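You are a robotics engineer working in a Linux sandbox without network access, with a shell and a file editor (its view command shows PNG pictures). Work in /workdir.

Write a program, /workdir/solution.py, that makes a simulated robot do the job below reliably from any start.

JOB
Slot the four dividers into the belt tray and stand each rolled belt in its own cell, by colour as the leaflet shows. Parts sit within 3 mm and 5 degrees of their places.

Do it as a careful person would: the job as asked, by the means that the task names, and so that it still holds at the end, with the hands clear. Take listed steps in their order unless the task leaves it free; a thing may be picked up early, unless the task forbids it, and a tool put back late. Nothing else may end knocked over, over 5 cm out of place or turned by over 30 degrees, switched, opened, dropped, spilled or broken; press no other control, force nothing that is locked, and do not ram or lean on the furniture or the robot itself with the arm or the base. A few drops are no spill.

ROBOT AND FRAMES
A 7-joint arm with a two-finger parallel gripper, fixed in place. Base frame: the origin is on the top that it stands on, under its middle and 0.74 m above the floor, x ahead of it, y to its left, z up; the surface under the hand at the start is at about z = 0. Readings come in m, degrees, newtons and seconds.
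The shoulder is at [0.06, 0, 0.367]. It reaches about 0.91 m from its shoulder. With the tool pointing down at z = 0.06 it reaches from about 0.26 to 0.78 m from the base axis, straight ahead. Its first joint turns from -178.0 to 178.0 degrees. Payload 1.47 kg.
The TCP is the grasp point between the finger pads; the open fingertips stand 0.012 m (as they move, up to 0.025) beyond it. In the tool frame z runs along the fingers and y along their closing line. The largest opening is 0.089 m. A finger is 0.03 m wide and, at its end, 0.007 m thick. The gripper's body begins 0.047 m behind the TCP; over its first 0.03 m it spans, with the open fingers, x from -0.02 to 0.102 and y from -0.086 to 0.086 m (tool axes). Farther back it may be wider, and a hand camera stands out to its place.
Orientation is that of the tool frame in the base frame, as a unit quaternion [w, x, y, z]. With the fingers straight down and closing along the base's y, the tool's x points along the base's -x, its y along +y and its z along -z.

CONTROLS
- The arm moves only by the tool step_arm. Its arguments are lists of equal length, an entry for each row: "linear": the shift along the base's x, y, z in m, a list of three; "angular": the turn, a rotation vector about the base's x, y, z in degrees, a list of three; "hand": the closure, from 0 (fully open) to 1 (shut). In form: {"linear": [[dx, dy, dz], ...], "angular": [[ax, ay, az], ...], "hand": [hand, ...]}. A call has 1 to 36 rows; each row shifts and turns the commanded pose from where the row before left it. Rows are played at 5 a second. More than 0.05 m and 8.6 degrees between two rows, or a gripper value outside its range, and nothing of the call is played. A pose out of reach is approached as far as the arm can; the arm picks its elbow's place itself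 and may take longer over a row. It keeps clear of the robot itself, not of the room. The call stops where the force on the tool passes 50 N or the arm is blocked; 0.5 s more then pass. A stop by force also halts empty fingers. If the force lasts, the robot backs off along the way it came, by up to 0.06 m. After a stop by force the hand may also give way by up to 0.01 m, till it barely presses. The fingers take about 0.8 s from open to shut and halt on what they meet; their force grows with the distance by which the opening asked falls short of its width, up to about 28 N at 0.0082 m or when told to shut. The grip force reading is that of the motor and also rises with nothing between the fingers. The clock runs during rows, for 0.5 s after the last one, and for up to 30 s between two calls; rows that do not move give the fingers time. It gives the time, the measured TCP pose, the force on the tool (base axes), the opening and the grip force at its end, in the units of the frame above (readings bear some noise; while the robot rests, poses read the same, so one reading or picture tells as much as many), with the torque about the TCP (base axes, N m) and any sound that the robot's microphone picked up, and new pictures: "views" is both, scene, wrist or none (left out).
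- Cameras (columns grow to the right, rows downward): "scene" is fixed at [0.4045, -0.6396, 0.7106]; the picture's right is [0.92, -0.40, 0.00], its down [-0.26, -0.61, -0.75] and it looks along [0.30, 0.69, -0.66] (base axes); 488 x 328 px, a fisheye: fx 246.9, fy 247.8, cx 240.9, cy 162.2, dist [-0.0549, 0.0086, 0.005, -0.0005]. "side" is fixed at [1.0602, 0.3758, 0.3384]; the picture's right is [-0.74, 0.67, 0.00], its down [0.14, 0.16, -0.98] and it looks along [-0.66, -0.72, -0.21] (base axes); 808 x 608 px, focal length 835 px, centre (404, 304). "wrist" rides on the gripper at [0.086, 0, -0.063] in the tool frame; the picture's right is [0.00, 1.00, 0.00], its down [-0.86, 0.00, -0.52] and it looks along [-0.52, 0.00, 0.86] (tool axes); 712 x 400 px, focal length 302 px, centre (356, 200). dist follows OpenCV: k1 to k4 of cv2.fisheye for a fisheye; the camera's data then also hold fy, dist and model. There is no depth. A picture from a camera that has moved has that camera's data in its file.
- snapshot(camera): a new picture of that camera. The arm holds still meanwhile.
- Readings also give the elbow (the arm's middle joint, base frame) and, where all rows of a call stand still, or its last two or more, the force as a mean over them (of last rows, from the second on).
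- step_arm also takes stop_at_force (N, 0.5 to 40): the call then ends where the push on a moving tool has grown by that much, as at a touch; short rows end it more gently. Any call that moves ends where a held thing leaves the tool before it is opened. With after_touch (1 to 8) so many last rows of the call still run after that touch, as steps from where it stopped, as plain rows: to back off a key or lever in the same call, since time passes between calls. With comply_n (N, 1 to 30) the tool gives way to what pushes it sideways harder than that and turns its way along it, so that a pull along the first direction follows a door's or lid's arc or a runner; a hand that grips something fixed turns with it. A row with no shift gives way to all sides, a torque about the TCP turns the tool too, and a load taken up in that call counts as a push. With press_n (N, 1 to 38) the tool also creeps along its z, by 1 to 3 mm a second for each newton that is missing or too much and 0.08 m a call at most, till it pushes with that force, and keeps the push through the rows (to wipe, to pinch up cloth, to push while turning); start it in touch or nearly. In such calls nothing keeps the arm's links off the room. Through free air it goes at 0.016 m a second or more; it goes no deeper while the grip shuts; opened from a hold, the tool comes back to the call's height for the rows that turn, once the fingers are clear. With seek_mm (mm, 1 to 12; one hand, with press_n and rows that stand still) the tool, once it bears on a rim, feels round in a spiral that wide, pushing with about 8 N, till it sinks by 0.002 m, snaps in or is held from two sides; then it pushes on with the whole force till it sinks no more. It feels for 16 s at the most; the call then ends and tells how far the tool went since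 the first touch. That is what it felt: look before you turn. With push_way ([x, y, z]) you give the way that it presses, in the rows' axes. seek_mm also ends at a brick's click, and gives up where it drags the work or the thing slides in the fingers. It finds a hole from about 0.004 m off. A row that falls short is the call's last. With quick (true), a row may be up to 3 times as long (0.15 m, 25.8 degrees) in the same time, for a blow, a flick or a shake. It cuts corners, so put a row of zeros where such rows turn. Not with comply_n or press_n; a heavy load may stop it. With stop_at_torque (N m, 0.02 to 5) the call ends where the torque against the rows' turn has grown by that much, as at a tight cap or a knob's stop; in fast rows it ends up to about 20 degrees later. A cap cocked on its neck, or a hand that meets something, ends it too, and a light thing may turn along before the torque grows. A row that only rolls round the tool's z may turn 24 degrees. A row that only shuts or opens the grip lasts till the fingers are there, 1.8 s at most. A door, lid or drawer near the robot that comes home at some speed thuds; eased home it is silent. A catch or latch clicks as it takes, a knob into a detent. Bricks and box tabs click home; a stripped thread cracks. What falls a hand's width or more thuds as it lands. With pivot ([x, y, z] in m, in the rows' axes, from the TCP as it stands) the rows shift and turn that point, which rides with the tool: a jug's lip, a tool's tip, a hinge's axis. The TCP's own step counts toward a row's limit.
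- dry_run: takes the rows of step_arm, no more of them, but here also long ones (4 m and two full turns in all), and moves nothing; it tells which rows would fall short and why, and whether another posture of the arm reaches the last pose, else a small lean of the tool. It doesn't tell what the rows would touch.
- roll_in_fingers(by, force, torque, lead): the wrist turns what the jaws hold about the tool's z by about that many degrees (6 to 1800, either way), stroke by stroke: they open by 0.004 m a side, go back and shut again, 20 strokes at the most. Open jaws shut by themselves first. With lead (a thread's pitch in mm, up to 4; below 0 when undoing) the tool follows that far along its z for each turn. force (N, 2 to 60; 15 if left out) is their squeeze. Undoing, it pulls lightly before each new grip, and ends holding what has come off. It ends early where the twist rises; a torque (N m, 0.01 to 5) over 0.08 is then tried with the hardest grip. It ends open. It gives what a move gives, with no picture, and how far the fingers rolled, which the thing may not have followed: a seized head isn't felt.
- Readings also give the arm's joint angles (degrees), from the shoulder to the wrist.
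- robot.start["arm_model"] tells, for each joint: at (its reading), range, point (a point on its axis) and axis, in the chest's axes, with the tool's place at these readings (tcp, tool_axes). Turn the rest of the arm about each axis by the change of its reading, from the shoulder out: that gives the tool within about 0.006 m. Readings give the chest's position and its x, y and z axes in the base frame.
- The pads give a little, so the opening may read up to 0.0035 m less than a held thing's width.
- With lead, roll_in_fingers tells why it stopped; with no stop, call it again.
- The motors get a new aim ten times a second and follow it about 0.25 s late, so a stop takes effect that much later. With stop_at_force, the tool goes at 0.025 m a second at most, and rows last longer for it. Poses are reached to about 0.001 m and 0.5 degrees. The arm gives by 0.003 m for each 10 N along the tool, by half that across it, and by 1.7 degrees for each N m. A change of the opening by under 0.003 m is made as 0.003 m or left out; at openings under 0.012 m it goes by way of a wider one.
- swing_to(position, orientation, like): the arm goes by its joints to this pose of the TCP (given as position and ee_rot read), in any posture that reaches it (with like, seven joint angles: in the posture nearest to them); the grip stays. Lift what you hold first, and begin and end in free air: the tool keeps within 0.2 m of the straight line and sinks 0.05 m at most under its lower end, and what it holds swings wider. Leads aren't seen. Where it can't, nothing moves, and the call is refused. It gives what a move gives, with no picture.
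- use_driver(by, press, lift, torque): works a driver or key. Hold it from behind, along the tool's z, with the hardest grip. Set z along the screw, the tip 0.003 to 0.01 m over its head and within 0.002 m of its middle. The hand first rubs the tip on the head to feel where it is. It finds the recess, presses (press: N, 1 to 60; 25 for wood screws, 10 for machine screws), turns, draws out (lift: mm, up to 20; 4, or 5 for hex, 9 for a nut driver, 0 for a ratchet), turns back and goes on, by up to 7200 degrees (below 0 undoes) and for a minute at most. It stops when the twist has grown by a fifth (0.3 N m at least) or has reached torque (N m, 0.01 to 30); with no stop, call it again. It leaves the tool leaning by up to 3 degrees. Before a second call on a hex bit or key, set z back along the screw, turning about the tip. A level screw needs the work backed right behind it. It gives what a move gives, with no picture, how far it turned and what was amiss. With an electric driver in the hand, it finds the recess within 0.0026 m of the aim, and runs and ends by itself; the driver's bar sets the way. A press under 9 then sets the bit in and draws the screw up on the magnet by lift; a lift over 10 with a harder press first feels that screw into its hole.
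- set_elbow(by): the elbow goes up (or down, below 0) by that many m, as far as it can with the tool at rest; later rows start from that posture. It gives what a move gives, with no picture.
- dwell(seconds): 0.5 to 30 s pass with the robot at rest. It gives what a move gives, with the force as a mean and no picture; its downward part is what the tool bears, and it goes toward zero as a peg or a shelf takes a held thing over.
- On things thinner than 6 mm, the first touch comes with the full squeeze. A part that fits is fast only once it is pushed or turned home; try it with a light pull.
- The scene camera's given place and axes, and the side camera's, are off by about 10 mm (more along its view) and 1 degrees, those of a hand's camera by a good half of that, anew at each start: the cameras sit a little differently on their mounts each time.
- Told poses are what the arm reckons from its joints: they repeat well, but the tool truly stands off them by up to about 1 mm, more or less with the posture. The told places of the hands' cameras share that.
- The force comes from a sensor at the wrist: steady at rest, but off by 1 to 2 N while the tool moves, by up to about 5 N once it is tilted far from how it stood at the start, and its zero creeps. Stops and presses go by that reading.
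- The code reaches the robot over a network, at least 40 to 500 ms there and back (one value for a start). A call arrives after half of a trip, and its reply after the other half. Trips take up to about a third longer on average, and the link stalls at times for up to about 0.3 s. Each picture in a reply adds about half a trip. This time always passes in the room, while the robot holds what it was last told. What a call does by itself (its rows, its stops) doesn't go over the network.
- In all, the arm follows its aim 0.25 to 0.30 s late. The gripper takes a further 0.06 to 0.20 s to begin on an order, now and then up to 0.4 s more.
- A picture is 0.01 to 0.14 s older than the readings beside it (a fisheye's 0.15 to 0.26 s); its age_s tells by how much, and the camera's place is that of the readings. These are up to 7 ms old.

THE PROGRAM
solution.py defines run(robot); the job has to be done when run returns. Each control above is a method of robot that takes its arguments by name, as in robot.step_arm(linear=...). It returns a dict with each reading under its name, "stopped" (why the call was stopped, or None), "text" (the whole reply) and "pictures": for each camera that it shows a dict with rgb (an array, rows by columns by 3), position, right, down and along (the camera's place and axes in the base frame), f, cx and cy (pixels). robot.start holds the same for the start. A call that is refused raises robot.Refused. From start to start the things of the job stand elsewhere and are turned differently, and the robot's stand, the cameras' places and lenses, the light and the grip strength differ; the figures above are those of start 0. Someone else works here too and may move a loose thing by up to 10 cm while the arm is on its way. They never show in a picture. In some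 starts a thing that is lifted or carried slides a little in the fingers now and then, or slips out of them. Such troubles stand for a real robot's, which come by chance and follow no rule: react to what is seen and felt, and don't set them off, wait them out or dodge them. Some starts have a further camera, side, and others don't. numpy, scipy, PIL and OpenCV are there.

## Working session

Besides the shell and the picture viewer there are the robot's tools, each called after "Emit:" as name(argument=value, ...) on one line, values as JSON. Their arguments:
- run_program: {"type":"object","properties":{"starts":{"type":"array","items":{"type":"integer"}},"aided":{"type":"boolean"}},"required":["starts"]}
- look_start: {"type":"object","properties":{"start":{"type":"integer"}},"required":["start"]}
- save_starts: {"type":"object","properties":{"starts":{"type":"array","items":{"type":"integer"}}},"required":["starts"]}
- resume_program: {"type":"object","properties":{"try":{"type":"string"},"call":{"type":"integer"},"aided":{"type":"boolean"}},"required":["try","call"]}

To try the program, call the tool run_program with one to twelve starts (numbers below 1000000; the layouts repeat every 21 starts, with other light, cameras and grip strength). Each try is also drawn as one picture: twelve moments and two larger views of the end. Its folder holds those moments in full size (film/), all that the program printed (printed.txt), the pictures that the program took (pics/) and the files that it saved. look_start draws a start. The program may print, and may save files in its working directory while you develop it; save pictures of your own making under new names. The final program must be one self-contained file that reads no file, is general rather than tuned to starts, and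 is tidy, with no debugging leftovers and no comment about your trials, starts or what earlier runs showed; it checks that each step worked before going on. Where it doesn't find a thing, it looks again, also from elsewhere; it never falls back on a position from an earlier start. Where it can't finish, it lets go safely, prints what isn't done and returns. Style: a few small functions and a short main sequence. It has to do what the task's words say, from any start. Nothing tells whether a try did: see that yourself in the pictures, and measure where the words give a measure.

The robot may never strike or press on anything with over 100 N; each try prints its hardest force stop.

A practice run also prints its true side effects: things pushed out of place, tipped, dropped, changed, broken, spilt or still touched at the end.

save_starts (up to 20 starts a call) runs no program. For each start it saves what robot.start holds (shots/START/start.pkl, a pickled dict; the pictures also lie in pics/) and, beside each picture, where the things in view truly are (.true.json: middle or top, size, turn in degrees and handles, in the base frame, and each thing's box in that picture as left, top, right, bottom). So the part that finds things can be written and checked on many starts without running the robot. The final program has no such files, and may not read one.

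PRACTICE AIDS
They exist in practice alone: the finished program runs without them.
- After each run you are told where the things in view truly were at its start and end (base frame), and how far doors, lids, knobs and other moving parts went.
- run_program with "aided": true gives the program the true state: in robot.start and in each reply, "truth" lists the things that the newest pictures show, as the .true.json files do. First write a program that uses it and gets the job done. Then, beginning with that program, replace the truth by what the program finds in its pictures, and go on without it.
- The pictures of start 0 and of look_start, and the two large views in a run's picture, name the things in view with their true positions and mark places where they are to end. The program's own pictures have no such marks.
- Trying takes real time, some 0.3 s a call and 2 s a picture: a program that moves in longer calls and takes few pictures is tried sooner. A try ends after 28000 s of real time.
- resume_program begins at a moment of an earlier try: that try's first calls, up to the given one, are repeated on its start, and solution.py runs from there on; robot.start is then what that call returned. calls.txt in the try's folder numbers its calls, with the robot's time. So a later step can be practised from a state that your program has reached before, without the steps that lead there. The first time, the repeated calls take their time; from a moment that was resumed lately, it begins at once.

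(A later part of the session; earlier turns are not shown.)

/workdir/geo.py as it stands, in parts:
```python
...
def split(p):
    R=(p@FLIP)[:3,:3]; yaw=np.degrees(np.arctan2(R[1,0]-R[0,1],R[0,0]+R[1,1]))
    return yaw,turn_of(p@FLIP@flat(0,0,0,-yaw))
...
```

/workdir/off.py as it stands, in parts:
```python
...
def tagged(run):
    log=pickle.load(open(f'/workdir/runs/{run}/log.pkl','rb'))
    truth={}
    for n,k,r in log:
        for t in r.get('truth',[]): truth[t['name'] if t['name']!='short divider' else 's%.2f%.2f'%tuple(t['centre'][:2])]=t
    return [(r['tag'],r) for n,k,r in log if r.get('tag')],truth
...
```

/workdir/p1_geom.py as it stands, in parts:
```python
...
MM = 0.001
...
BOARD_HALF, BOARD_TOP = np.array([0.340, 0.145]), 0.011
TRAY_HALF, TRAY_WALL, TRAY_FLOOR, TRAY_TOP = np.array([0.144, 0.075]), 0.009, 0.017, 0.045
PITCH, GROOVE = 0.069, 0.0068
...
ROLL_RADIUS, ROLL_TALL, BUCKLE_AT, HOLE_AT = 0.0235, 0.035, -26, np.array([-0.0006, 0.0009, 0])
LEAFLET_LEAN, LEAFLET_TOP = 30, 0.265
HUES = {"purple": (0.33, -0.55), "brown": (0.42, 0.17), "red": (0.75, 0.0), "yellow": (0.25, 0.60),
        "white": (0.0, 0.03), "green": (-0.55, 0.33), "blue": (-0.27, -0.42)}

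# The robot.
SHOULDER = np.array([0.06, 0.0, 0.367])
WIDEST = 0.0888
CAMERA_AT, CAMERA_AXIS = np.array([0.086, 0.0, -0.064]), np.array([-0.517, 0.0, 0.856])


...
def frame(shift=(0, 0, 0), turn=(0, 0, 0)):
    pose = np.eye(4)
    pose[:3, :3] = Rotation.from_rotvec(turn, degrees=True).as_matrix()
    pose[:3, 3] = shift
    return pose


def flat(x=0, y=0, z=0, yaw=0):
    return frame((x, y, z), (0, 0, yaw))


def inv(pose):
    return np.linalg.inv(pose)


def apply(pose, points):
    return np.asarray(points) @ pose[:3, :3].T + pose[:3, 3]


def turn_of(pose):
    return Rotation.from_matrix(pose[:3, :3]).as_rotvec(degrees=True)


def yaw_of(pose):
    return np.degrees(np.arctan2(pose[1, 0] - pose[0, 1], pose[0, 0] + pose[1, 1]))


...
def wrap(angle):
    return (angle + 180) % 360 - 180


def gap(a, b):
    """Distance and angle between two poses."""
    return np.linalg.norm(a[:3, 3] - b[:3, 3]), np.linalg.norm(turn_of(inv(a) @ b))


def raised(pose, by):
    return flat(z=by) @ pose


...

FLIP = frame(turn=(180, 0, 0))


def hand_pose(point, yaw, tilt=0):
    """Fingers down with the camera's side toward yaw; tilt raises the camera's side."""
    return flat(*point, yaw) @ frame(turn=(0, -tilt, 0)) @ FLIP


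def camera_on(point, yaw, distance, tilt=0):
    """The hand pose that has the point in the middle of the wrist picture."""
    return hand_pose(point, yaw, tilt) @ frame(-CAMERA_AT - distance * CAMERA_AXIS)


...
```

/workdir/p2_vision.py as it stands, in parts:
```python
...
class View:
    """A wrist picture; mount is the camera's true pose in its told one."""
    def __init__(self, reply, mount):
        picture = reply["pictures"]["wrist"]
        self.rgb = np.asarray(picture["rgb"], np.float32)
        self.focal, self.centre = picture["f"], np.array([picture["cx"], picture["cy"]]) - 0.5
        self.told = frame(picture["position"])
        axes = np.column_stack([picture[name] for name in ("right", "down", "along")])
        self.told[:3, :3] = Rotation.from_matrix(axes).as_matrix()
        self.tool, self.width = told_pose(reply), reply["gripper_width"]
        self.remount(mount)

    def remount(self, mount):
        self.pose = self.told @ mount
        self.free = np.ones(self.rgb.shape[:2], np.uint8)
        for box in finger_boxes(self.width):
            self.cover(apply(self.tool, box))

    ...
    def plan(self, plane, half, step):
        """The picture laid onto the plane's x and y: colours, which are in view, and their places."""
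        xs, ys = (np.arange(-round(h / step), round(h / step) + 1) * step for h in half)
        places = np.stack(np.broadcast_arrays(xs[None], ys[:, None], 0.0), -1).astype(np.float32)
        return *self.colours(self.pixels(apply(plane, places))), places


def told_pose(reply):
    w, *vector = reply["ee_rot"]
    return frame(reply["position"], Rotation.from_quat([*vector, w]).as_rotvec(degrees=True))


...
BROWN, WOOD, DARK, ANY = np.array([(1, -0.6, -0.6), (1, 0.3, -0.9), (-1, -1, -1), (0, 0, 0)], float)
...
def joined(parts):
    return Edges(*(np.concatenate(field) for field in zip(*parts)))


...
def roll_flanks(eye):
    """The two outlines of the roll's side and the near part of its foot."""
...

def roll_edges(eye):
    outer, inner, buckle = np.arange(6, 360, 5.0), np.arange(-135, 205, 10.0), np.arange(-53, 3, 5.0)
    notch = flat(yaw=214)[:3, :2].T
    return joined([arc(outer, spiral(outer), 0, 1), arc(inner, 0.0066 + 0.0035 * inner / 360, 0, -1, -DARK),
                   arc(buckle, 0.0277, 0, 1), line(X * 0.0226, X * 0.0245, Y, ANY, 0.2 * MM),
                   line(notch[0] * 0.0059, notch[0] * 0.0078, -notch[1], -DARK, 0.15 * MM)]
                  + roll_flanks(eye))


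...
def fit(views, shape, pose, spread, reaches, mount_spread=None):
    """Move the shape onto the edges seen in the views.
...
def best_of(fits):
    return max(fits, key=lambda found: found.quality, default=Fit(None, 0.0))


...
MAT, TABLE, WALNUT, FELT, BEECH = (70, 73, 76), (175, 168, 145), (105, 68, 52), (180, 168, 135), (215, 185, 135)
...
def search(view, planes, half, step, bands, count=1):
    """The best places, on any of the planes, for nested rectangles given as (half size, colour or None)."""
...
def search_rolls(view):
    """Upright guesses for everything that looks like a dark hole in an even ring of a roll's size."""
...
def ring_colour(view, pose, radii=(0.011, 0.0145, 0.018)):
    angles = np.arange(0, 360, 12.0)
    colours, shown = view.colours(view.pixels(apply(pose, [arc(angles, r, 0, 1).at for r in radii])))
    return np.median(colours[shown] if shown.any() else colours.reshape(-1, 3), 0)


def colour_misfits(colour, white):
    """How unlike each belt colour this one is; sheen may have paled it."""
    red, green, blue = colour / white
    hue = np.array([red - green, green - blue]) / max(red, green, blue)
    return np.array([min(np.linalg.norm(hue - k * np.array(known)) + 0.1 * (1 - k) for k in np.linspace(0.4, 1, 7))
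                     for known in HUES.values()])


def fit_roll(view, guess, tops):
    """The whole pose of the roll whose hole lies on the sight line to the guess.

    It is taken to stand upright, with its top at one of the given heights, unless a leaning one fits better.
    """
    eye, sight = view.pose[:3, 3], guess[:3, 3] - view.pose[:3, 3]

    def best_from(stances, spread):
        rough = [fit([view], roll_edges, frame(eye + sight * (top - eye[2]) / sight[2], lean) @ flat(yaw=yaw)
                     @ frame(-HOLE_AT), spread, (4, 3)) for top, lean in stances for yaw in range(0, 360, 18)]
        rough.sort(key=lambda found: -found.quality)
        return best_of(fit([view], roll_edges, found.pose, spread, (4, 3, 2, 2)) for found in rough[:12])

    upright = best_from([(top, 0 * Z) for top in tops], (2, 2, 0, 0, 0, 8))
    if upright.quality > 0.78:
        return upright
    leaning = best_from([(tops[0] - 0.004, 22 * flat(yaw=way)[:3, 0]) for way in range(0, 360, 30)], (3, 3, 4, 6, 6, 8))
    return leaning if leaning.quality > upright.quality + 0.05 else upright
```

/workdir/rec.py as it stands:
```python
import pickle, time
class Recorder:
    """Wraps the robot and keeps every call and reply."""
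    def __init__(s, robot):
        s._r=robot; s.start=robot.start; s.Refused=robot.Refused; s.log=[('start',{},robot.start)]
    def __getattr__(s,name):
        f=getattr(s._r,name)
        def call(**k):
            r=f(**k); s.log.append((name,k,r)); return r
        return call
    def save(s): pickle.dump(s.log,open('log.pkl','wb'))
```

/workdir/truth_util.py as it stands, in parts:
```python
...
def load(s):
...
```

View /workdir/v/a.png

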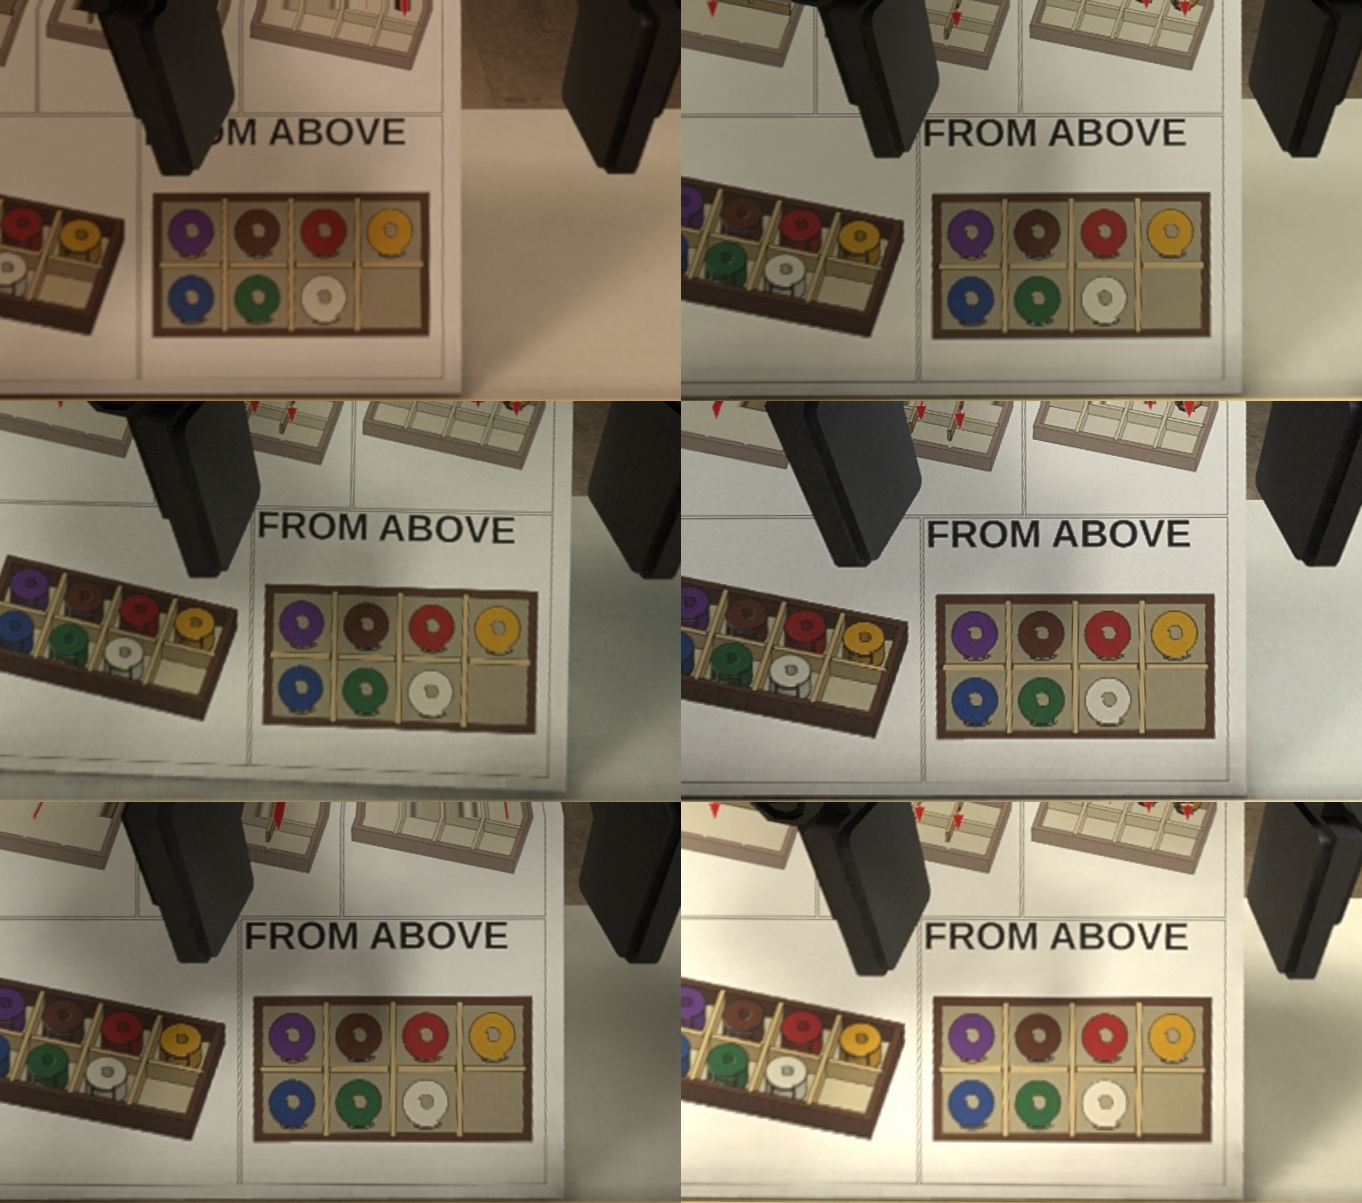

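```bash
cd /workdir && cat >> p2_vision.py <<'E'


def search_panel(view, board):
    """The leaflet's picture of the finished tray from above."""
    half = TRAY_HALF * PRINT_SCALE
    bands = [(half + 0.005, PAPER), (half + MM, None), (half, WALNUT), (half - 0.0035, None), (half - 0.006, (130, 120, 100))]
    planes = [board @ frame((0, BOARD_HALF[1] + back, 0), (90 - LEAFLET_LEAN, 0, 0)) @ flat(y=0.1, yaw=yaw)
              for back in (-0.004, 0.004, 0.012) for yaw in range(-4, 5)]
    return best_of(search(view, planes, (0.32, 0.14), MM, bands))
E
sed -i 's/^MAT, TABLE, WALNUT, FELT, BEECH = .*/MAT, TABLE, PAPER = (70, 73, 76), (175, 168, 145), (200, 200, 195)\nWALNUT, FELT, BEECH = (105, 68, 52), (180, 168, 135), (215, 185, 135)/' p2_vision.py
sed -i 's/^LEAFLET_LEAN, LEAFLET_TOP = 30, 0.265/LEAFLET_LEAN, LEAFLET_TOP, PRINT_SCALE = 30, 0.265, 0.479/' p1_geom.py
cat > t6.py <<'E'
from off import *
M=pickle.load(open('mounts.pkl','rb'))
def hue(c,w):
    r,g,b=c/w; return np.array([r-g,g-b])/max(r,g,b)
for s in (2,3,4,7,8,9):
    R,truth=tagged(f'007_start{s}'); D=dict(R[::-1])
    v=View(D['leaf'],M[s]); B=flat(*truth['belt board']['centre'][:2],0,truth['belt board']['yaw'])
    t=time.time(); f=search_panel(v,B)
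    rgb,sh,_=v.plan(f.pose@flat(y=-0.042),(0.06,0.003),MM); w=np.median(rgb[sh],0)
    cs=[ring_colour(v,f.pose@flat(x*PITCH*PRINT_SCALE,y*PITCH*PRINT_SCALE),np.array((0.012,0.015,0.018))*PRINT_SCALE) for y in(.5,-.5) for x in (-1.5,-.5,.5,1.5)]
    print(s,round(f.quality,2),round(time.time()-t,1),w/w[1],' '.join(str(hue(c,w)) for c in cs),np.array([(c/w).max() for c in cs])[-2:])
    v=View(D['over'],M[s])
    rgb,sh,_=v.plan(B@flat(y=0.06,z=0.011),(0.3,0.01),2*MM); m=np.median(rgb[sh],0)
    out={}
    for g in search_rolls(v):
        if g.quality>3.5:
            n=min((k for k in truth if 'roll' in k),key=lambda k:gap(g.pose,frame(truth[k]['centre']))[0]).split()[0]
            out[n]=hue(ring_colour(v,g.pose),w)
    print('   over       ',m/m[1]/(w/w[1]),' '.join(str(out.get(k)) for k in 'purple brown red yellow blue green white'.split()))
    out={}
    for tag,r in R:
        if tag in HUES:
            v=View(r,M[s]); c=np.array(truth[tag+' belt roll']['centre'])+[0,0,0.017]
            g=min(search_rolls(v),key=lambda f:gap(f.pose,frame(c))[0]); out[tag]=hue(ring_colour(v,g.pose),w)
    print('   close                       ',' '.join(str(out.get(k)) for k in 'purple brown red yellow blue green white'.split()))
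E
python3 t6.py
```

```text
2 0.38 1.5 [1.16 1.   0.84] [ 0.33 -0.53] [0.38 0.15] [0.7  0.03] [0.24 0.54] [-0.15 -0.44] [-0.42  0.35] [0.02 0.08] [0.07 0.16] [0.89 0.7 ]
   over        [0.96 1.   1.06] [ 0.25 -0.53] [0.4  0.22] [0.68 0.01] [0.17 0.48] [-0.13 -0.41] [-0.39  0.23] [-0.03 -0.01]
   close                        [ 0.22 -0.49] [0.39 0.22] [ 0.58 -0.01] None [-0.19 -0.48] None [-0.03 -0.02]
3 0.4 1.3 [1.03 1.   0.88] [ 0.29 -0.53] [0.35 0.13] [ 0.66 -0.  ] [0.24 0.52] [-0.15 -0.44] [-0.44  0.32] [0.01 0.07] [0.06 0.14] [0.95 0.74]
   over        [0.94 1.   1.09] [ 0.24 -0.53] [0.38 0.21] [0.67 0.01] [0.18 0.49] [-0.15 -0.42] [-0.39  0.23] [-0.02 -0.02]
   close                        [ 0.21 -0.49] [0.36 0.19] [ 0.57 -0.02] None [-0.2  -0.49] None [-0.02 -0.02]
4 0.4 1.1 [1.02 1.   0.88] [ 0.28 -0.52] [0.36 0.13] [0.66 0.01] [0.24 0.53] [-0.16 -0.43] [-0.44  0.32] [0.01 0.07] [0.06 0.15] [0.94 0.69]
   over        [0.94 1.   1.08] [ 0.25 -0.54] [0.26 0.07] [0.69 0.01] [0.18 0.5 ] None [-0.43  0.24] [-0.02 -0.02]
   close                        [ 0.26 -0.58] [0.34 0.15] [0.66 0.01] None [-0.2  -0.48] None [-0.02 -0.03]
7 0.39 1.1 [1.03 1.   0.93] [ 0.28 -0.53] [0.35 0.1 ] [ 0.66 -0.  ] [0.22 0.53] [-0.16 -0.43] [-0.44  0.32] [0.01 0.06] [0.05 0.15] [0.95 0.73]
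   over        [0.93 1.   1.08] [ 0.22 -0.5 ] [0.29 0.11] [ 0.63 -0.01] [0.13 0.45] [-0.17 -0.45] [-0.38  0.17] [-0.03 -0.07]
   close                        [ 0.21 -0.49] [0.31 0.13] [ 0.58 -0.01] None [-0.19 -0.49] None [-0.03 -0.07]
8 0.4 1.2 [1.04 1.   0.9 ] [ 0.29 -0.53] [0.37 0.13] [0.67 0.  ] [0.23 0.53] [-0.16 -0.44] [-0.44  0.33] [0.01 0.06] [0.06 0.15] [0.96 0.73]
   over        [0.95 1.   1.06] [ 0.25 -0.52] [0.31 0.13] [0.68 0.01] [0.18 0.48] None [-0.4   0.25] [-0.02 -0.01]
   close                        [ 0.27 -0.57] [0.31 0.13] [0.63 0.  ] None [-0.2  -0.47] None [-0.02 -0.  ]
9 0.4 1.1 [1.05 1.   0.88] [ 0.27 -0.5 ] [0.34 0.11] [0.65 0.  ] [0.22 0.52] [-0.15 -0.42] [-0.42  0.3 ] [0.01 0.05] [0.06 0.15] [0.95 0.69]
   over        [0.94 1.   1.07] [ 0.24 -0.51] [0.27 0.09] [0.67 0.01] [0.1  0.49] [-0.14 -0.39] [-0.39  0.22] [-0.04 -0.12]
   close                        [ 0.26 -0.54] [0.32 0.14] [ 0.6 -0. ] None [-0.19 -0.47] None [-0.04 -0.12]
```

```bash
cd /workdir && python3 - <<'E'
from off import *
log=pickle.load(open('runs/007_start2/log.pkl','rb'))
m=log[0][2]['arm_model']
print({k:v for k,v in m.items() if k!='joints'}) if isinstance(m,dict) else None
for j in (m['joints'] if isinstance(m,dict) and 'joints' in m else m): print(j)
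print(log[5][2]['text'][:900])
print([ (r['tag'],r['joint angles']) for n,k,r in log if r.get('tag')])
E
cat summary.txt | head -12 | cut -c1-400
```

```text
{'at': [-100.29, -54.35, 71.11, 129.15, 51.24, 80.6, 127.82], 'range': [[-175.0, 175.0], [-116.0, 118.0], [-175.0, 175.0], [-3.0, 181.0], [-175.0, 175.0], [-95.0, 178.0], [-175.0, 175.0]], 'point': [[0.06, 0.0, 0.0], [0.06, 0.0, 0.0], [0.1025, 0.2343, 0.1708], [0.1496, 0.2157, 0.1846], [0.4092, -0.0208, 0.1764], [0.4092, -0.0208, 0.1764], [0.4557, -0.0808, 0.0793]], 'axis': [[0.0, 0.0, 1.0], [0.9839, -0.1787, 0.0], [0.1452, 0.7996, 0.5828], [0.4171, 0.4846, -0.7689], [0.6041, -0.7799, -0.1639], [0.7906, 0.6123, 0.0006], [0.0002, 0.0008, -1.0]], 'slides': [False, False, False, False, False, False, False], 'tcp': [0.4557, -0.0807, -0.0705], 'tool_axes': [[-1.0, 0.0012, -0.0002], [0.0012, 1.0, 0.0008], [0.0002, 0.0008, -1.0]]}
at
range
point
axis
slides
tcp
tool_axes
time_s: 12.9
position: [0.4202, -0.2827, 0.1645]
ee_rot: [-0.001, 0.708, -0.706, 0.001]
ft_force: [0.1, 0.1, 0.4]
ft_torque: [-0.01, 0.02, 0.0]
gripper_width: 0.0887
grasp_force: 0.1
joint angles: [-162.1, -23.3, 123.5, 129.4, 30.2, 41.2, 30.0]
elbow: [0.2089, 0.002, 0.6251]
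joints allow a turn about the tool's z of: [170.0, -210.0]
chest position: [0.0001, 0.0002, 0.3671]
chest axes: [[1.0, -0.0001, 0.0], [0.0001, 1.0, 0.0], [0.0, 0.0, 1.0]]
[('survey', [-46.3, -27.3, 30.8, 135.9, 22.0, 44.5, -16.4]), ('over', [-81.6, -42.6, 63.6, 142.8, 11.6, 47.0, 61.6]), ('cal0', [-162.1, -23.3, 123.5, 129.4, 30.2, 41.2, 30.0]), ('cal1', [-159.1, -28.9, 124.9, 119.3, 32.3, 48.1, -53.4]), ('cal2', [-155.1, -14.6, 123.7, 137.3, 20.8, 36.0, -137.6]), ('leaf', [-175.7, -28.1, 111.1, 123.7, 34.4, 50.9, -175.5]), ('red', [-169.1, -50.2, 103.1, 136.0, 66.7, 54.6, -65.4]), ('white', [-172.1, -49.7, 99.5, 142.6, 68.6, 53.9, -67.5]), ('purple', [-146.3, -47.2, 93.8, 152.4, 69.5, 51.3, -68.0]), ('long', [-172.2, -55.1, 115.2, 107.8, 59.2, 59.6, -83.4]), ('short', [-175.5, -67.4, 120.6, 76.1, 58.4, 68.7, -149.1]), ('blue', [-150.1, -69.4, 108.9, 92.6, 68.9, 71.4, -35.6]), ('blue', [-149.0, -73.5, 104.9, 92.0, 73.3, 75.3, 33.5]), ('brown', [-144.0, -71.1, 111.9, 91.3, 82.8, 59.0, -52.2]), ('over', [-101.7, -83.0, 68.6, 137.9, 54.8, 71.6, 28.8])]
0 [0.0533, -0.5022, 0.2548] [0.0, 0.001, 1.0, 0.0] ['scene', 'wrist', 'side'] [('scene', (328, 488), 246.9), ('wrist', (400, 712), 302.2), ('side', (608, 808), 835.2)] [ 0.4  -0.64  0.71]
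     long divider [0.42, -0.395, 0.025] [0.277, 0.006, 0.028] 180.0
     short divider [0.61, -0.345, 0.025] [0.139, 0.006, 0.028] -90.0
     short divider [0.66, -0.345, 0.025] [0.139, 0.006, 0.028] -90.0
     short divider [0.71, -0.345, 0.025] [0.139, 0.006, 0.028] -90.0
     purple belt roll [0.215, -0.288, 0.029] [0.051, 0.047, 0.035] 120.0
     brown belt roll [0.715, -0.181, 0.029] [0.051, 0.047, 0.035] 24.0
     red belt roll [0.238, -0.387, 0.029] [0.051, 0.047, 0.035] -169.0
     yellow belt roll [0.181, -0.198, 0.029] [0.051, 0.047, 0.035] 97.0
     blue belt roll [0.611, -0.168, 0.029] [0.051, 0.047, 0.035] -173.0
     green belt roll [0.105, -0.299, 0.029] [0.051, 0.047, 0.035] 130.0
     white belt roll [0.135, -0.398, 0.029] [0.051, 0.047, 0.035] -110.0
```

```bash
cd /workdir && python3 - <<'E'
s=open('p1_geom.py').read()
a=s.index('HUES ='); b=s.index('# The robot.')
s=s[:a]+'''HUES = {"purple": (0.26, -0.53), "brown": (0.34, 0.14), "red": (0.65, 0.0), "yellow": (0.19, 0.51),
        "white": (-0.01, 0.0), "green": (-0.41, 0.27), "blue": (-0.17, -0.44), None: (0.06, 0.15)}

'''+s[b:]
open('p1_geom.py','w').write(s)
E
cat > p3_arm.py <<'E'


# ---------------------------------------------------------------- the arm

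class Trouble(Exception):
    """A step didn't work out."""


def bearing(pose):
    return np.degrees(np.arctan2(pose[1, 3] - SHOULDER[1], pose[0, 3] - SHOULDER[0]))


def twist(hand):
    """How far the camera's side is turned from pointing away from the shoulder."""
    return wrap(yaw_of(hand @ FLIP) - bearing(hand))


def in_reach(hand):
    axis, (along, across) = hand[:3, 2], WRIST_BEHIND
    line_of_tool = hand[:3, 3] - along * axis - SHOULDER
    stretch = np.hypot(np.linalg.norm(np.cross(line_of_tool, axis)) - across, line_of_tool @ axis)
    return abs(twist(hand)) < 155 and STRETCH[0] < stretch < STRETCH[1]


def route(start, end, step=0.04):
    """Hand poses along a straight line, turning the way that keeps the last joint in its range."""
    yaw = yaw_of(start @ FLIP)
    turn = twist(end) - twist(start) + wrap(bearing(end) - bearing(start))
    lean, end_lean = turn_of(start @ FLIP @ flat(yaw=-yaw)), turn_of(end @ FLIP @ flat(yaw=-yaw - turn))
    shift = end[:3, 3] - start[:3, 3]
    count = int(max(np.linalg.norm(shift) / step, (abs(turn) + np.linalg.norm(end_lean - lean)) / 8)) + 1
    return [frame(start[:3, 3] + t * shift, lean + t * (end_lean - lean)) @ flat(yaw=yaw + t * turn) @ FLIP
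            for t in np.arange(1, count + 1) / count]


class Arm:
    """The robot with its commanded pose (aim), its measured pose (tool) and its latest reply."""

    def __init__(self, robot):
        self.robot, self.closure, self.mount = robot, 0.0, frame()
        self.note(robot.start)

    def note(self, reply, aim=None):
        self.reply, self.tool, self.width = reply, told_pose(reply), reply["gripper_width"]
        self.aim = self.tool if aim is None else aim

    def rows(self, poses):
        """The rows that lead through the poses, and where they end."""
        aim, linear, angular = self.aim, [], []
        for pose in poses:
            linear.append((pose[:3, 3] - aim[:3, 3]).round(4).tolist())
            angular.append(turn_of(pose @ inv(aim)).round(2).tolist())
            aim = frame(aim[:3, 3] + linear[-1], angular[-1]) @ frame(turn=turn_of(aim))
        return dict(linear=linear, angular=angular, hand=[self.closure] * len(poses)), aim

    def can_follow(self, poses):
        rows, _ = self.rows(poses[::-(len(poses) // 36 + 1)][::-1])
        return "fall short" not in self.robot.dry_run(**rows)["text"]

    def play(self, poses, **options):
        """Go through the poses; False if the arm stopped on the way."""
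        for first in range(0, len(poses), 36):
            rows, aim = self.rows(poses[first:first + 36])
            reply = self.robot.step_arm(**rows, views="none", **options)
            if reply["stopped"] or "out of reach" in reply["text"]:
                self.note(reply)
                return False
            self.note(reply, aim)
        return True

    def move(self, goal, step=0.04, **options):
        return self.play(route(self.aim, goal, step), **options)

    def grip(self, width):
        self.closure = round(max(0.0, 1 - width / WIDEST), 4)
        self.play([self.aim])

    def look(self):
        reply = self.robot.snapshot(camera="wrist")
        self.note(reply, self.aim)
        return View(reply, self.mount)
E
sed -i 's/^WIDEST = 0.0888/WRIST_BEHIND, STRETCH, WIDEST = (0.247, 0.076), (0.15, 0.643), 0.0888/' p1_geom.py
cat > solution.py <<'E'
import sys; sys.path.insert(0,'/workdir')
exec(''.join(open(f'/workdir/{p}.py').read() for p in ('p1_geom','p2_vision','p3_arm')))
from rec import Recorder
np.set_printoptions(suppress=True,precision=2)
def run(robot):
    r=Recorder(robot); arm=Arm(r)
    def show(t,g): print(t,arm.reply['time_s'],(arm.tool-g)[:3,3]*1000,turn_of(arm.tool@inv(g)),arm.reply['joint angles'])
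    arm.move(raised(arm.aim,0.4-arm.aim[2,3])); g=arm.aim
    show('up',g); rep=r.set_elbow(by=0.3); arm.note(rep,arm.aim); show('elbow',g); print(rep['text'].split('\n')[-3:],rep['stopped'])
    arm.play([g]); show('hold',g)
    rep=r.set_elbow(by=0.3); arm.note(rep,arm.aim); show('elbow',g)
    g=hand_pose([0.42,-0.25,0.15],-90)
    print(arm.can_follow(route(arm.aim,g)),arm.move(g)); show('there',g)
    rep=r.set_elbow(by=0.3); arm.note(rep,arm.aim); show('elbow',g)
    arm.play([g]); show('hold',g)
    g0=g
    for ax in (0,1):
        for k in (1,2,3,4,3,2,1,0,-1):
            g=frame(np.eye(3)[ax]*k*0.0003)@g0; arm.move(g); print(ax,k*0.3,(arm.tool-g0)[:3,3]*1000,turn_of(arm.tool@inv(g)))
    for k in range(1,5):
        g=raised(g0,-0.004*k); arm.move(g,0.001); show('down',g)
    g=raised(g0,0); arm.move(g); show('up',g)
    arm.grip(0.02); show('grip',g); print(arm.width); arm.look(); show('look',g)
    r.save()
E
```

```text
(no output)
```

Emit:
run_program(starts=[2])

```text
start 2: the program crashed; ended at 39 s after 33 calls; force stops 0; side effects: none; picture: runs/008_start2/film.png
truly, at the start (base frame, m): long divider middle [0.42, -0.395, 0.025], turned 180.0 degrees; short divider middle [0.61, -0.345, 0.025], turned -90.0 degrees; short divider middle [0.66, -0.345, 0.025], turned -90.0 degrees; short divider middle [0.71, -0.345, 0.025], turned -90.0 degrees; purple belt roll middle [0.215, -0.288, 0.029], turned 120.0 degrees; brown belt roll middle [0.721, -0.132, 0.025], turned -77.0 degrees; red belt roll middle [0.22, -0.378, 0.029], turned 114.0 degrees; yellow belt roll middle [0.181, -0.198, 0.029], turned 97.0 degrees; blue belt roll middle [0.619, -0.203, 0.029], turned 132.0 degrees; green belt roll middle [0.103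, -0.248, 0.029], turned 97.0 degrees; white belt roll middle [0.147, -0.367, 0.029], turned -103.0 degrees; belt tray middle [0.42, -0.255, 0.028], turned 180.0 degrees; belt board middle [0.42, -0.29, 0.01], turned 180.0 degrees
truly, at the end (base frame, m): long divider middle [0.42, -0.395, 0.025], turned 180.0 degrees; short divider middle [0.61, -0.345, 0.025], turned -90.0 degrees; short divider middle [0.66, -0.345, 0.025], turned -90.0 degrees; short divider middle [0.71, -0.345, 0.025], turned -90.0 degrees; purple belt roll middle [0.215, -0.288, 0.029], turned 120.0 degrees; brown belt roll middle [0.721, -0.132, 0.025], turned -77.0 degrees; red belt roll middle [0.22, -0.378, 0.029], turned 114.0 degrees; yellow belt roll middle [0.181, -0.198, 0.029], turned 97.0 degrees; blue belt roll middle [0.619, -0.203, 0.029], turned 132.0 degrees; green belt roll middle [0.103, -0.248, 0.029], turned 97.0 degrees; white belt roll middle [0.147, -0.367, 0.029], turned -103.0 degrees; belt tray middle [0.42, -0.255, 0.028], turned 180.0 degrees; belt board middle [0.42, -0.29, 0.01], turned 180.0 degrees; leaflet middle [0.471, -0.536, 0.133], turned -180.0 degrees
osition: [0.0001, 0.0002, 0.3671]', 'chest axes: [[1.0, 0.0, 0.0], [0.0, 1.0, 0.0], [0.0, 0.0, 1.0]]'] None
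hold 4.0 [ 0.3 -0.1  0.1] [-0.  0. -0.] [-56.0, -19.1, 38.3, 119.7, 12.1, 75.8, 157.9]
elbow 5.4 [ 0.2 -0.3  0. ] [-0.  0. -0.] [-34.8, -15.6, 20.4, 119.9, 5.6, 74.8, 163.6]
True True
there 8.9 [-0.1 -0.6 -0.4] [-0.08  0.08 -0.16] [-39.7, 12.1, 4.7, 135.2, -2.1, 32.8, 56.8]
elbow 10.0 [ 0.1 -0.2  0.4] [-0.08  0.08 -0.  ] [-39.6, 11.9, 4.8, 135.2, -2.1, 33.0, 56.8]
hold 11.1 [ 0.  -0.2  0.4] [-0.08  0.08 -0.  ] [-39.6, 11.9, 4.8, 135.2, -2.1, 33.0, 56.8]
0 0.3 [ 0.  -0.2  0.4] [-0.08  0.08 -0.  ]
0 0.6 [ 0.  -0.2  0.4] [-0.08  0.08 -0.  ]
0 0.8999999999999999 [ 1.3 -0.2  0.4] [-0.    0.16 -0.  ]
0 1.2 [ 1.3 -0.3  0.5] [-0.08  0.08 -0.  ]
0 0.8999999999999999 [ 1.2 -0.3  0.4] [-0.08  0.08 -0.  ]
0 0.6 [ 1.3 -0.3  0.4] [-0.08  0.24 -0.  ]
0 0.3 [ 0.1 -0.3  0.4] [-0.08  0.08 -0.  ]
0 0.0 [ 0.2 -0.2  0.3] [-0.08  0.24 -0.  ]
0 -0.3 [ 0.2 -0.2  0.3] [-0.08  0.08 -0.  ]
1 0.3 [ 0.2 -0.2  0.3] [-0.08  0.24 -0.  ]
1 0.6 [0.4 1.  0.4] [-0.08  0.08 -0.  ]
1 0.8999999999999999 [0.4 0.9 0.4] [-0.08  0.08 -0.  ]
1 1.2 [0.4 0.9 0.4] [-0.08  0.08 -0.  ]
1 0.8999999999999999 [0.4 0.9 0.4] [-0.08  0.08 -0.  ]
1 0.6 [0.3 0.9 0.4] [-0.08  0.24 -0.  ]
1 0.3 [0.3 0.9 0.4] [-0.08  0.24 -0.  ]
1 0.0 [ 0.  -0.4  0.3] [-0.08  0.24 -0.16]
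1 -0.3 [ 0.1 -0.2  0.4] [-0.08  0.08 -0.  ]
down 30.8 [ 0.1  0.1 -0.5] [-0.08  0.24 -0.  ] [-39.5, 12.6, 4.6, 135.3, -2.2, 32.2, 56.9]
down 32.6 [0.  0.2 0.4] [-0.08  0.24 -0.  ] [-39.4, 13.1, 4.6, 135.4, -2.2, 31.7, 57.0]
down 34.4 [-0.1  0.3  0. ] [-0.08  0.24 -0.  ] [-39.4, 13.7, 4.5, 135.4, -2.3, 31.0, 57.1]
down 36.2 [ 0.   0.1 -0.2] [-0.    0.16 -0.  ] [-39.3, 14.4, 4.4, 135.5, -2.4, 30.3, 57.1]
up 37.2 [0.3 0.4 0.2] [-0.08  0.08 -0.  ] [-39.2, 11.9, 4.5, 135.3, -2.0, 32.9, 56.8]
grip 39.0 [ 0.2 -0.1  0.1] [-0.08  0.24 -0.  ] [-39.3, 12.0, 4.5, 135.2, -2.0, 32.9, 56.8]
0.0201
Traceback (most recent call last):
  File "solution.py", line 23, in run
    arm.grip(0.02); show('grip',g); print(arm.width); arm.look(); show('look',g)
                                                      ~~~~~~~~^^
  File "<string>", line 541, in look
  File "<string>", line 505, in note
  File "<string>", line 158, in told_pose
KeyError: 'ee_rot'
```

```bash
cd /workdir
python3 - <<'E'
s=open('p2_vision.py').read()
old=s[s.index('        self.told = frame(picture["position"])'):s.index('        self.remount(mount)')]
new='''        axes = Rotation.from_matrix(np.column_stack([picture[name] for name in ("right", "down", "along")]))
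        self.tool = frame(reply["position"], axes.as_rotvec(degrees=True)) @ inv(frame(turn=turn_of(CAMERA)))
        self.told, self.width = self.tool @ CAMERA, reply["gripper_width"]
'''
s=s.replace(old,new)
a=s.index('def colour_misfits'); b=s.index('def fit_roll')
s=s[:a]+'''def hue_misfits(colour, white):
    """How unlike each of the HUES this colour is."""
    red, green, blue = colour / white
    return np.linalg.norm(np.array([red - green, green - blue]) / max(red, green, blue) - list(HUES.values()), axis=1)


'''+s[b:]
s=s.replace('''(half, WALNUT), (half - 0.0035, None), (half - 0.006, (130, 120, 100))]''','''(half, WALNUT), (half - 0.0035, None)]''')
s=s.replace('''def roll_edges(eye):
    outer''','''def roll_top_edges(eye):
    outer''').replace('''-DARK, 0.15 * MM)]
                  + roll_flanks(eye))
''','''-DARK, 0.15 * MM)])


def roll_edges(eye):
    return joined([roll_top_edges(eye)] + roll_flanks(eye))
''')
a=s.index('def fit_roll'); b=s.index('def search_panel')
s=s[:a]+'''def fit_roll(view, hole, shape, stances, spread):
    """The roll whose hole lies on the sight line to that pose; stances are heights of its top with leans."""
    eye, sight = view.pose[:3, 3], hole[:3, 3] - view.pose[:3, 3]
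    rough = [fit([view], shape, frame(eye + sight * (top - eye[2]) / sight[2], lean) @ flat(yaw=yaw) @ frame(-HOLE_AT),
                 spread, (4, 3)) for top, lean in stances for yaw in range(0, 360, 18)]
    rough.sort(key=lambda found: -found.quality)
    return best_of(fit([view], shape, found.pose, spread, (4, 3, 2, 2)) for found in rough[:12])


'''+s[b:]
s+='''

def read_panel(view, panel):
    """The paper's white, and the colour of the belt in each cell (None in the empty one)."""
    rgb, shown, _ = view.plan(panel @ flat(y=-0.042), (0.06, 0.003), MM)
    white = np.median(rgb[shown], 0)
    printed = panel @ np.diag([PRINT_SCALE] * 3 + [1])
    misfits = np.array([hue_misfits(ring_colour(view, printed @ flat(*cell)), white) for cell in CELLS])
    cells, colours = linear_sum_assignment(misfits)
    return white, [list(HUES)[i] for i in colours] if misfits[cells, colours].max() < 0.2 else None
'''
open('p2_vision.py','w').write(s)
s=open('p1_geom.py').read()
s=s.replace('''CAMERA_AT, CAMERA_AXIS = np.array([0.086, 0.0, -0.064]), np.array([-0.517, 0.0, 0.856])
''','')
s=s.replace('''FLIP = frame(turn=(180, 0, 0))
''','''FLIP = frame(turn=(180, 0, 0))
CAMERA = frame((0.086, 0, -0.064), (0, -31.1, 0)) @ flat(yaw=90)
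''')
s=s.replace("@ frame(-CAMERA_AT - distance * CAMERA_AXIS)","@ frame(-apply(CAMERA, distance * Z))")
s=s.replace("LEAFLET_LEAN,","CELLS = PITCH * np.array([(x, 0.5) for x in (-1.5, -0.5, 0.5, 1.5)] + [(x, -0.5) for x in (1.5, 0.5, -0.5, -1.5)])\nLEAFLET_LEAN,",1)
open('p1_geom.py','w').write(s)
s=open('p3_arm.py').read()
s=s[:s.index('    def look(self):')]+'''    def look(self):
        rows, aim = self.rows([self.aim])
        self.note(self.robot.step_arm(**rows, views="wrist"), aim)
        return View(self.reply, self.mount)

    def raise_elbow(self):
        for _ in range(3):
            if abs(self.reply["joint angles"][2]) > 25:
                self.note(self.robot.set_elbow(by=0.3), self.aim)

    def settle(self, goal):
        """Come down onto the goal, again if need be, until the measured pose is exact sideways."""
        aim = goal
        for _ in range(4):
            self.play(route(self.aim, raised(aim, 0.003), 0.02) + [raised(aim, 0.0015), aim])
            miss = (goal - self.tool)[:2, 3]
            if np.linalg.norm(miss) < 0.25 * MM:
                return
            aim = flat(*0.6 * miss) @ aim
'''
open('p3_arm.py','w').write(s)
E
python3 - <<'E'
from off import *
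print(turn_of(CAMERA))
R,truth=tagged('007_start2'); print(repr(R[2][1]['pictures']['wrist']['right'].tolist()))
print(np.mean([turn_of(inv(told_pose(r))@View(r,frame()).tool) for s in (2,3,4,7,8,9) for t,r in tagged(f'007_start{s}')[0]],0))
E
sed -i '/for L in (LONG,SHORT)/,+2d' t1.py; python3 t1.py | grep cal
```

```text
[-24.37 -24.37  87.58]
[-1.0, -0.0023, -0.0029]
[-0.   -0.03 -0.01]
   cal 0.91 [-1.07 -0.03  0.02] [-0.28 -2.61 -1.74] [-0.73 -0.12  0.13] [array([0.06, 0.09, 0.28]), array([-0.04, -0.02,  0.08]), array([ 0.03, -0.04, -0.23]), array([-0.05, -0.03, -0.  ])]
   cal 0.92 [ 0.48 -0.41  0.12] [ 2.34 -4.14 -7.6 ] [-0.13 -0.07 -0.07] [array([-0.  ,  0.02,  0.04]), array([ 0.02, -0.01, -0.13]), array([-0.15,  0.01, -0.18]), array([0.03, 0.11, 0.2 ])]
   cal 0.89 [ 1.05 -0.51 -0.05] [6.43 6.19 3.14] [-0.65  0.15 -0.33] [array([0.16, 0.09, 0.48]), array([ 0.04, -0.05,  0.1 ]), array([-0.31, -0.09, -0.16]), array([-0.01,  0.06, -0.11])]
   cal 0.87 [ 1.07 -0.26 -0.24] [-1.62  2.27 11.45] [-0.49 -0.75  0.14] [array([-0.08, -0.06, -0.1 ]), array([-0.02,  0.15, -0.08]), array([ 0.07,  0.1 , -0.34]), array([-0.05,  0.01,  0.38])]
   cal 0.9 [0.03 0.11 0.16] [ 1.67 -1.38  5.17] [ 0.56 -0.22  0.11] [array([ 0.09,  0.13, -0.03]), array([ 0.02, -0.17,  0.2 ]), array([-0.15, -0.07, -0.26]), array([-0.02,  0.02, -0.05])]
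   cal 0.89 [ 0.57 -0.15 -0.24] [-2.26  2.67 -6.67] [-0.14 -0.06  0.26] [array([-0.03,  0.06,  0.12]), array([ 0.03, -0.01, -0.14]), array([-0.45,  0.03, -0.63]), array([0.08, 0.16, 0.35])]
```

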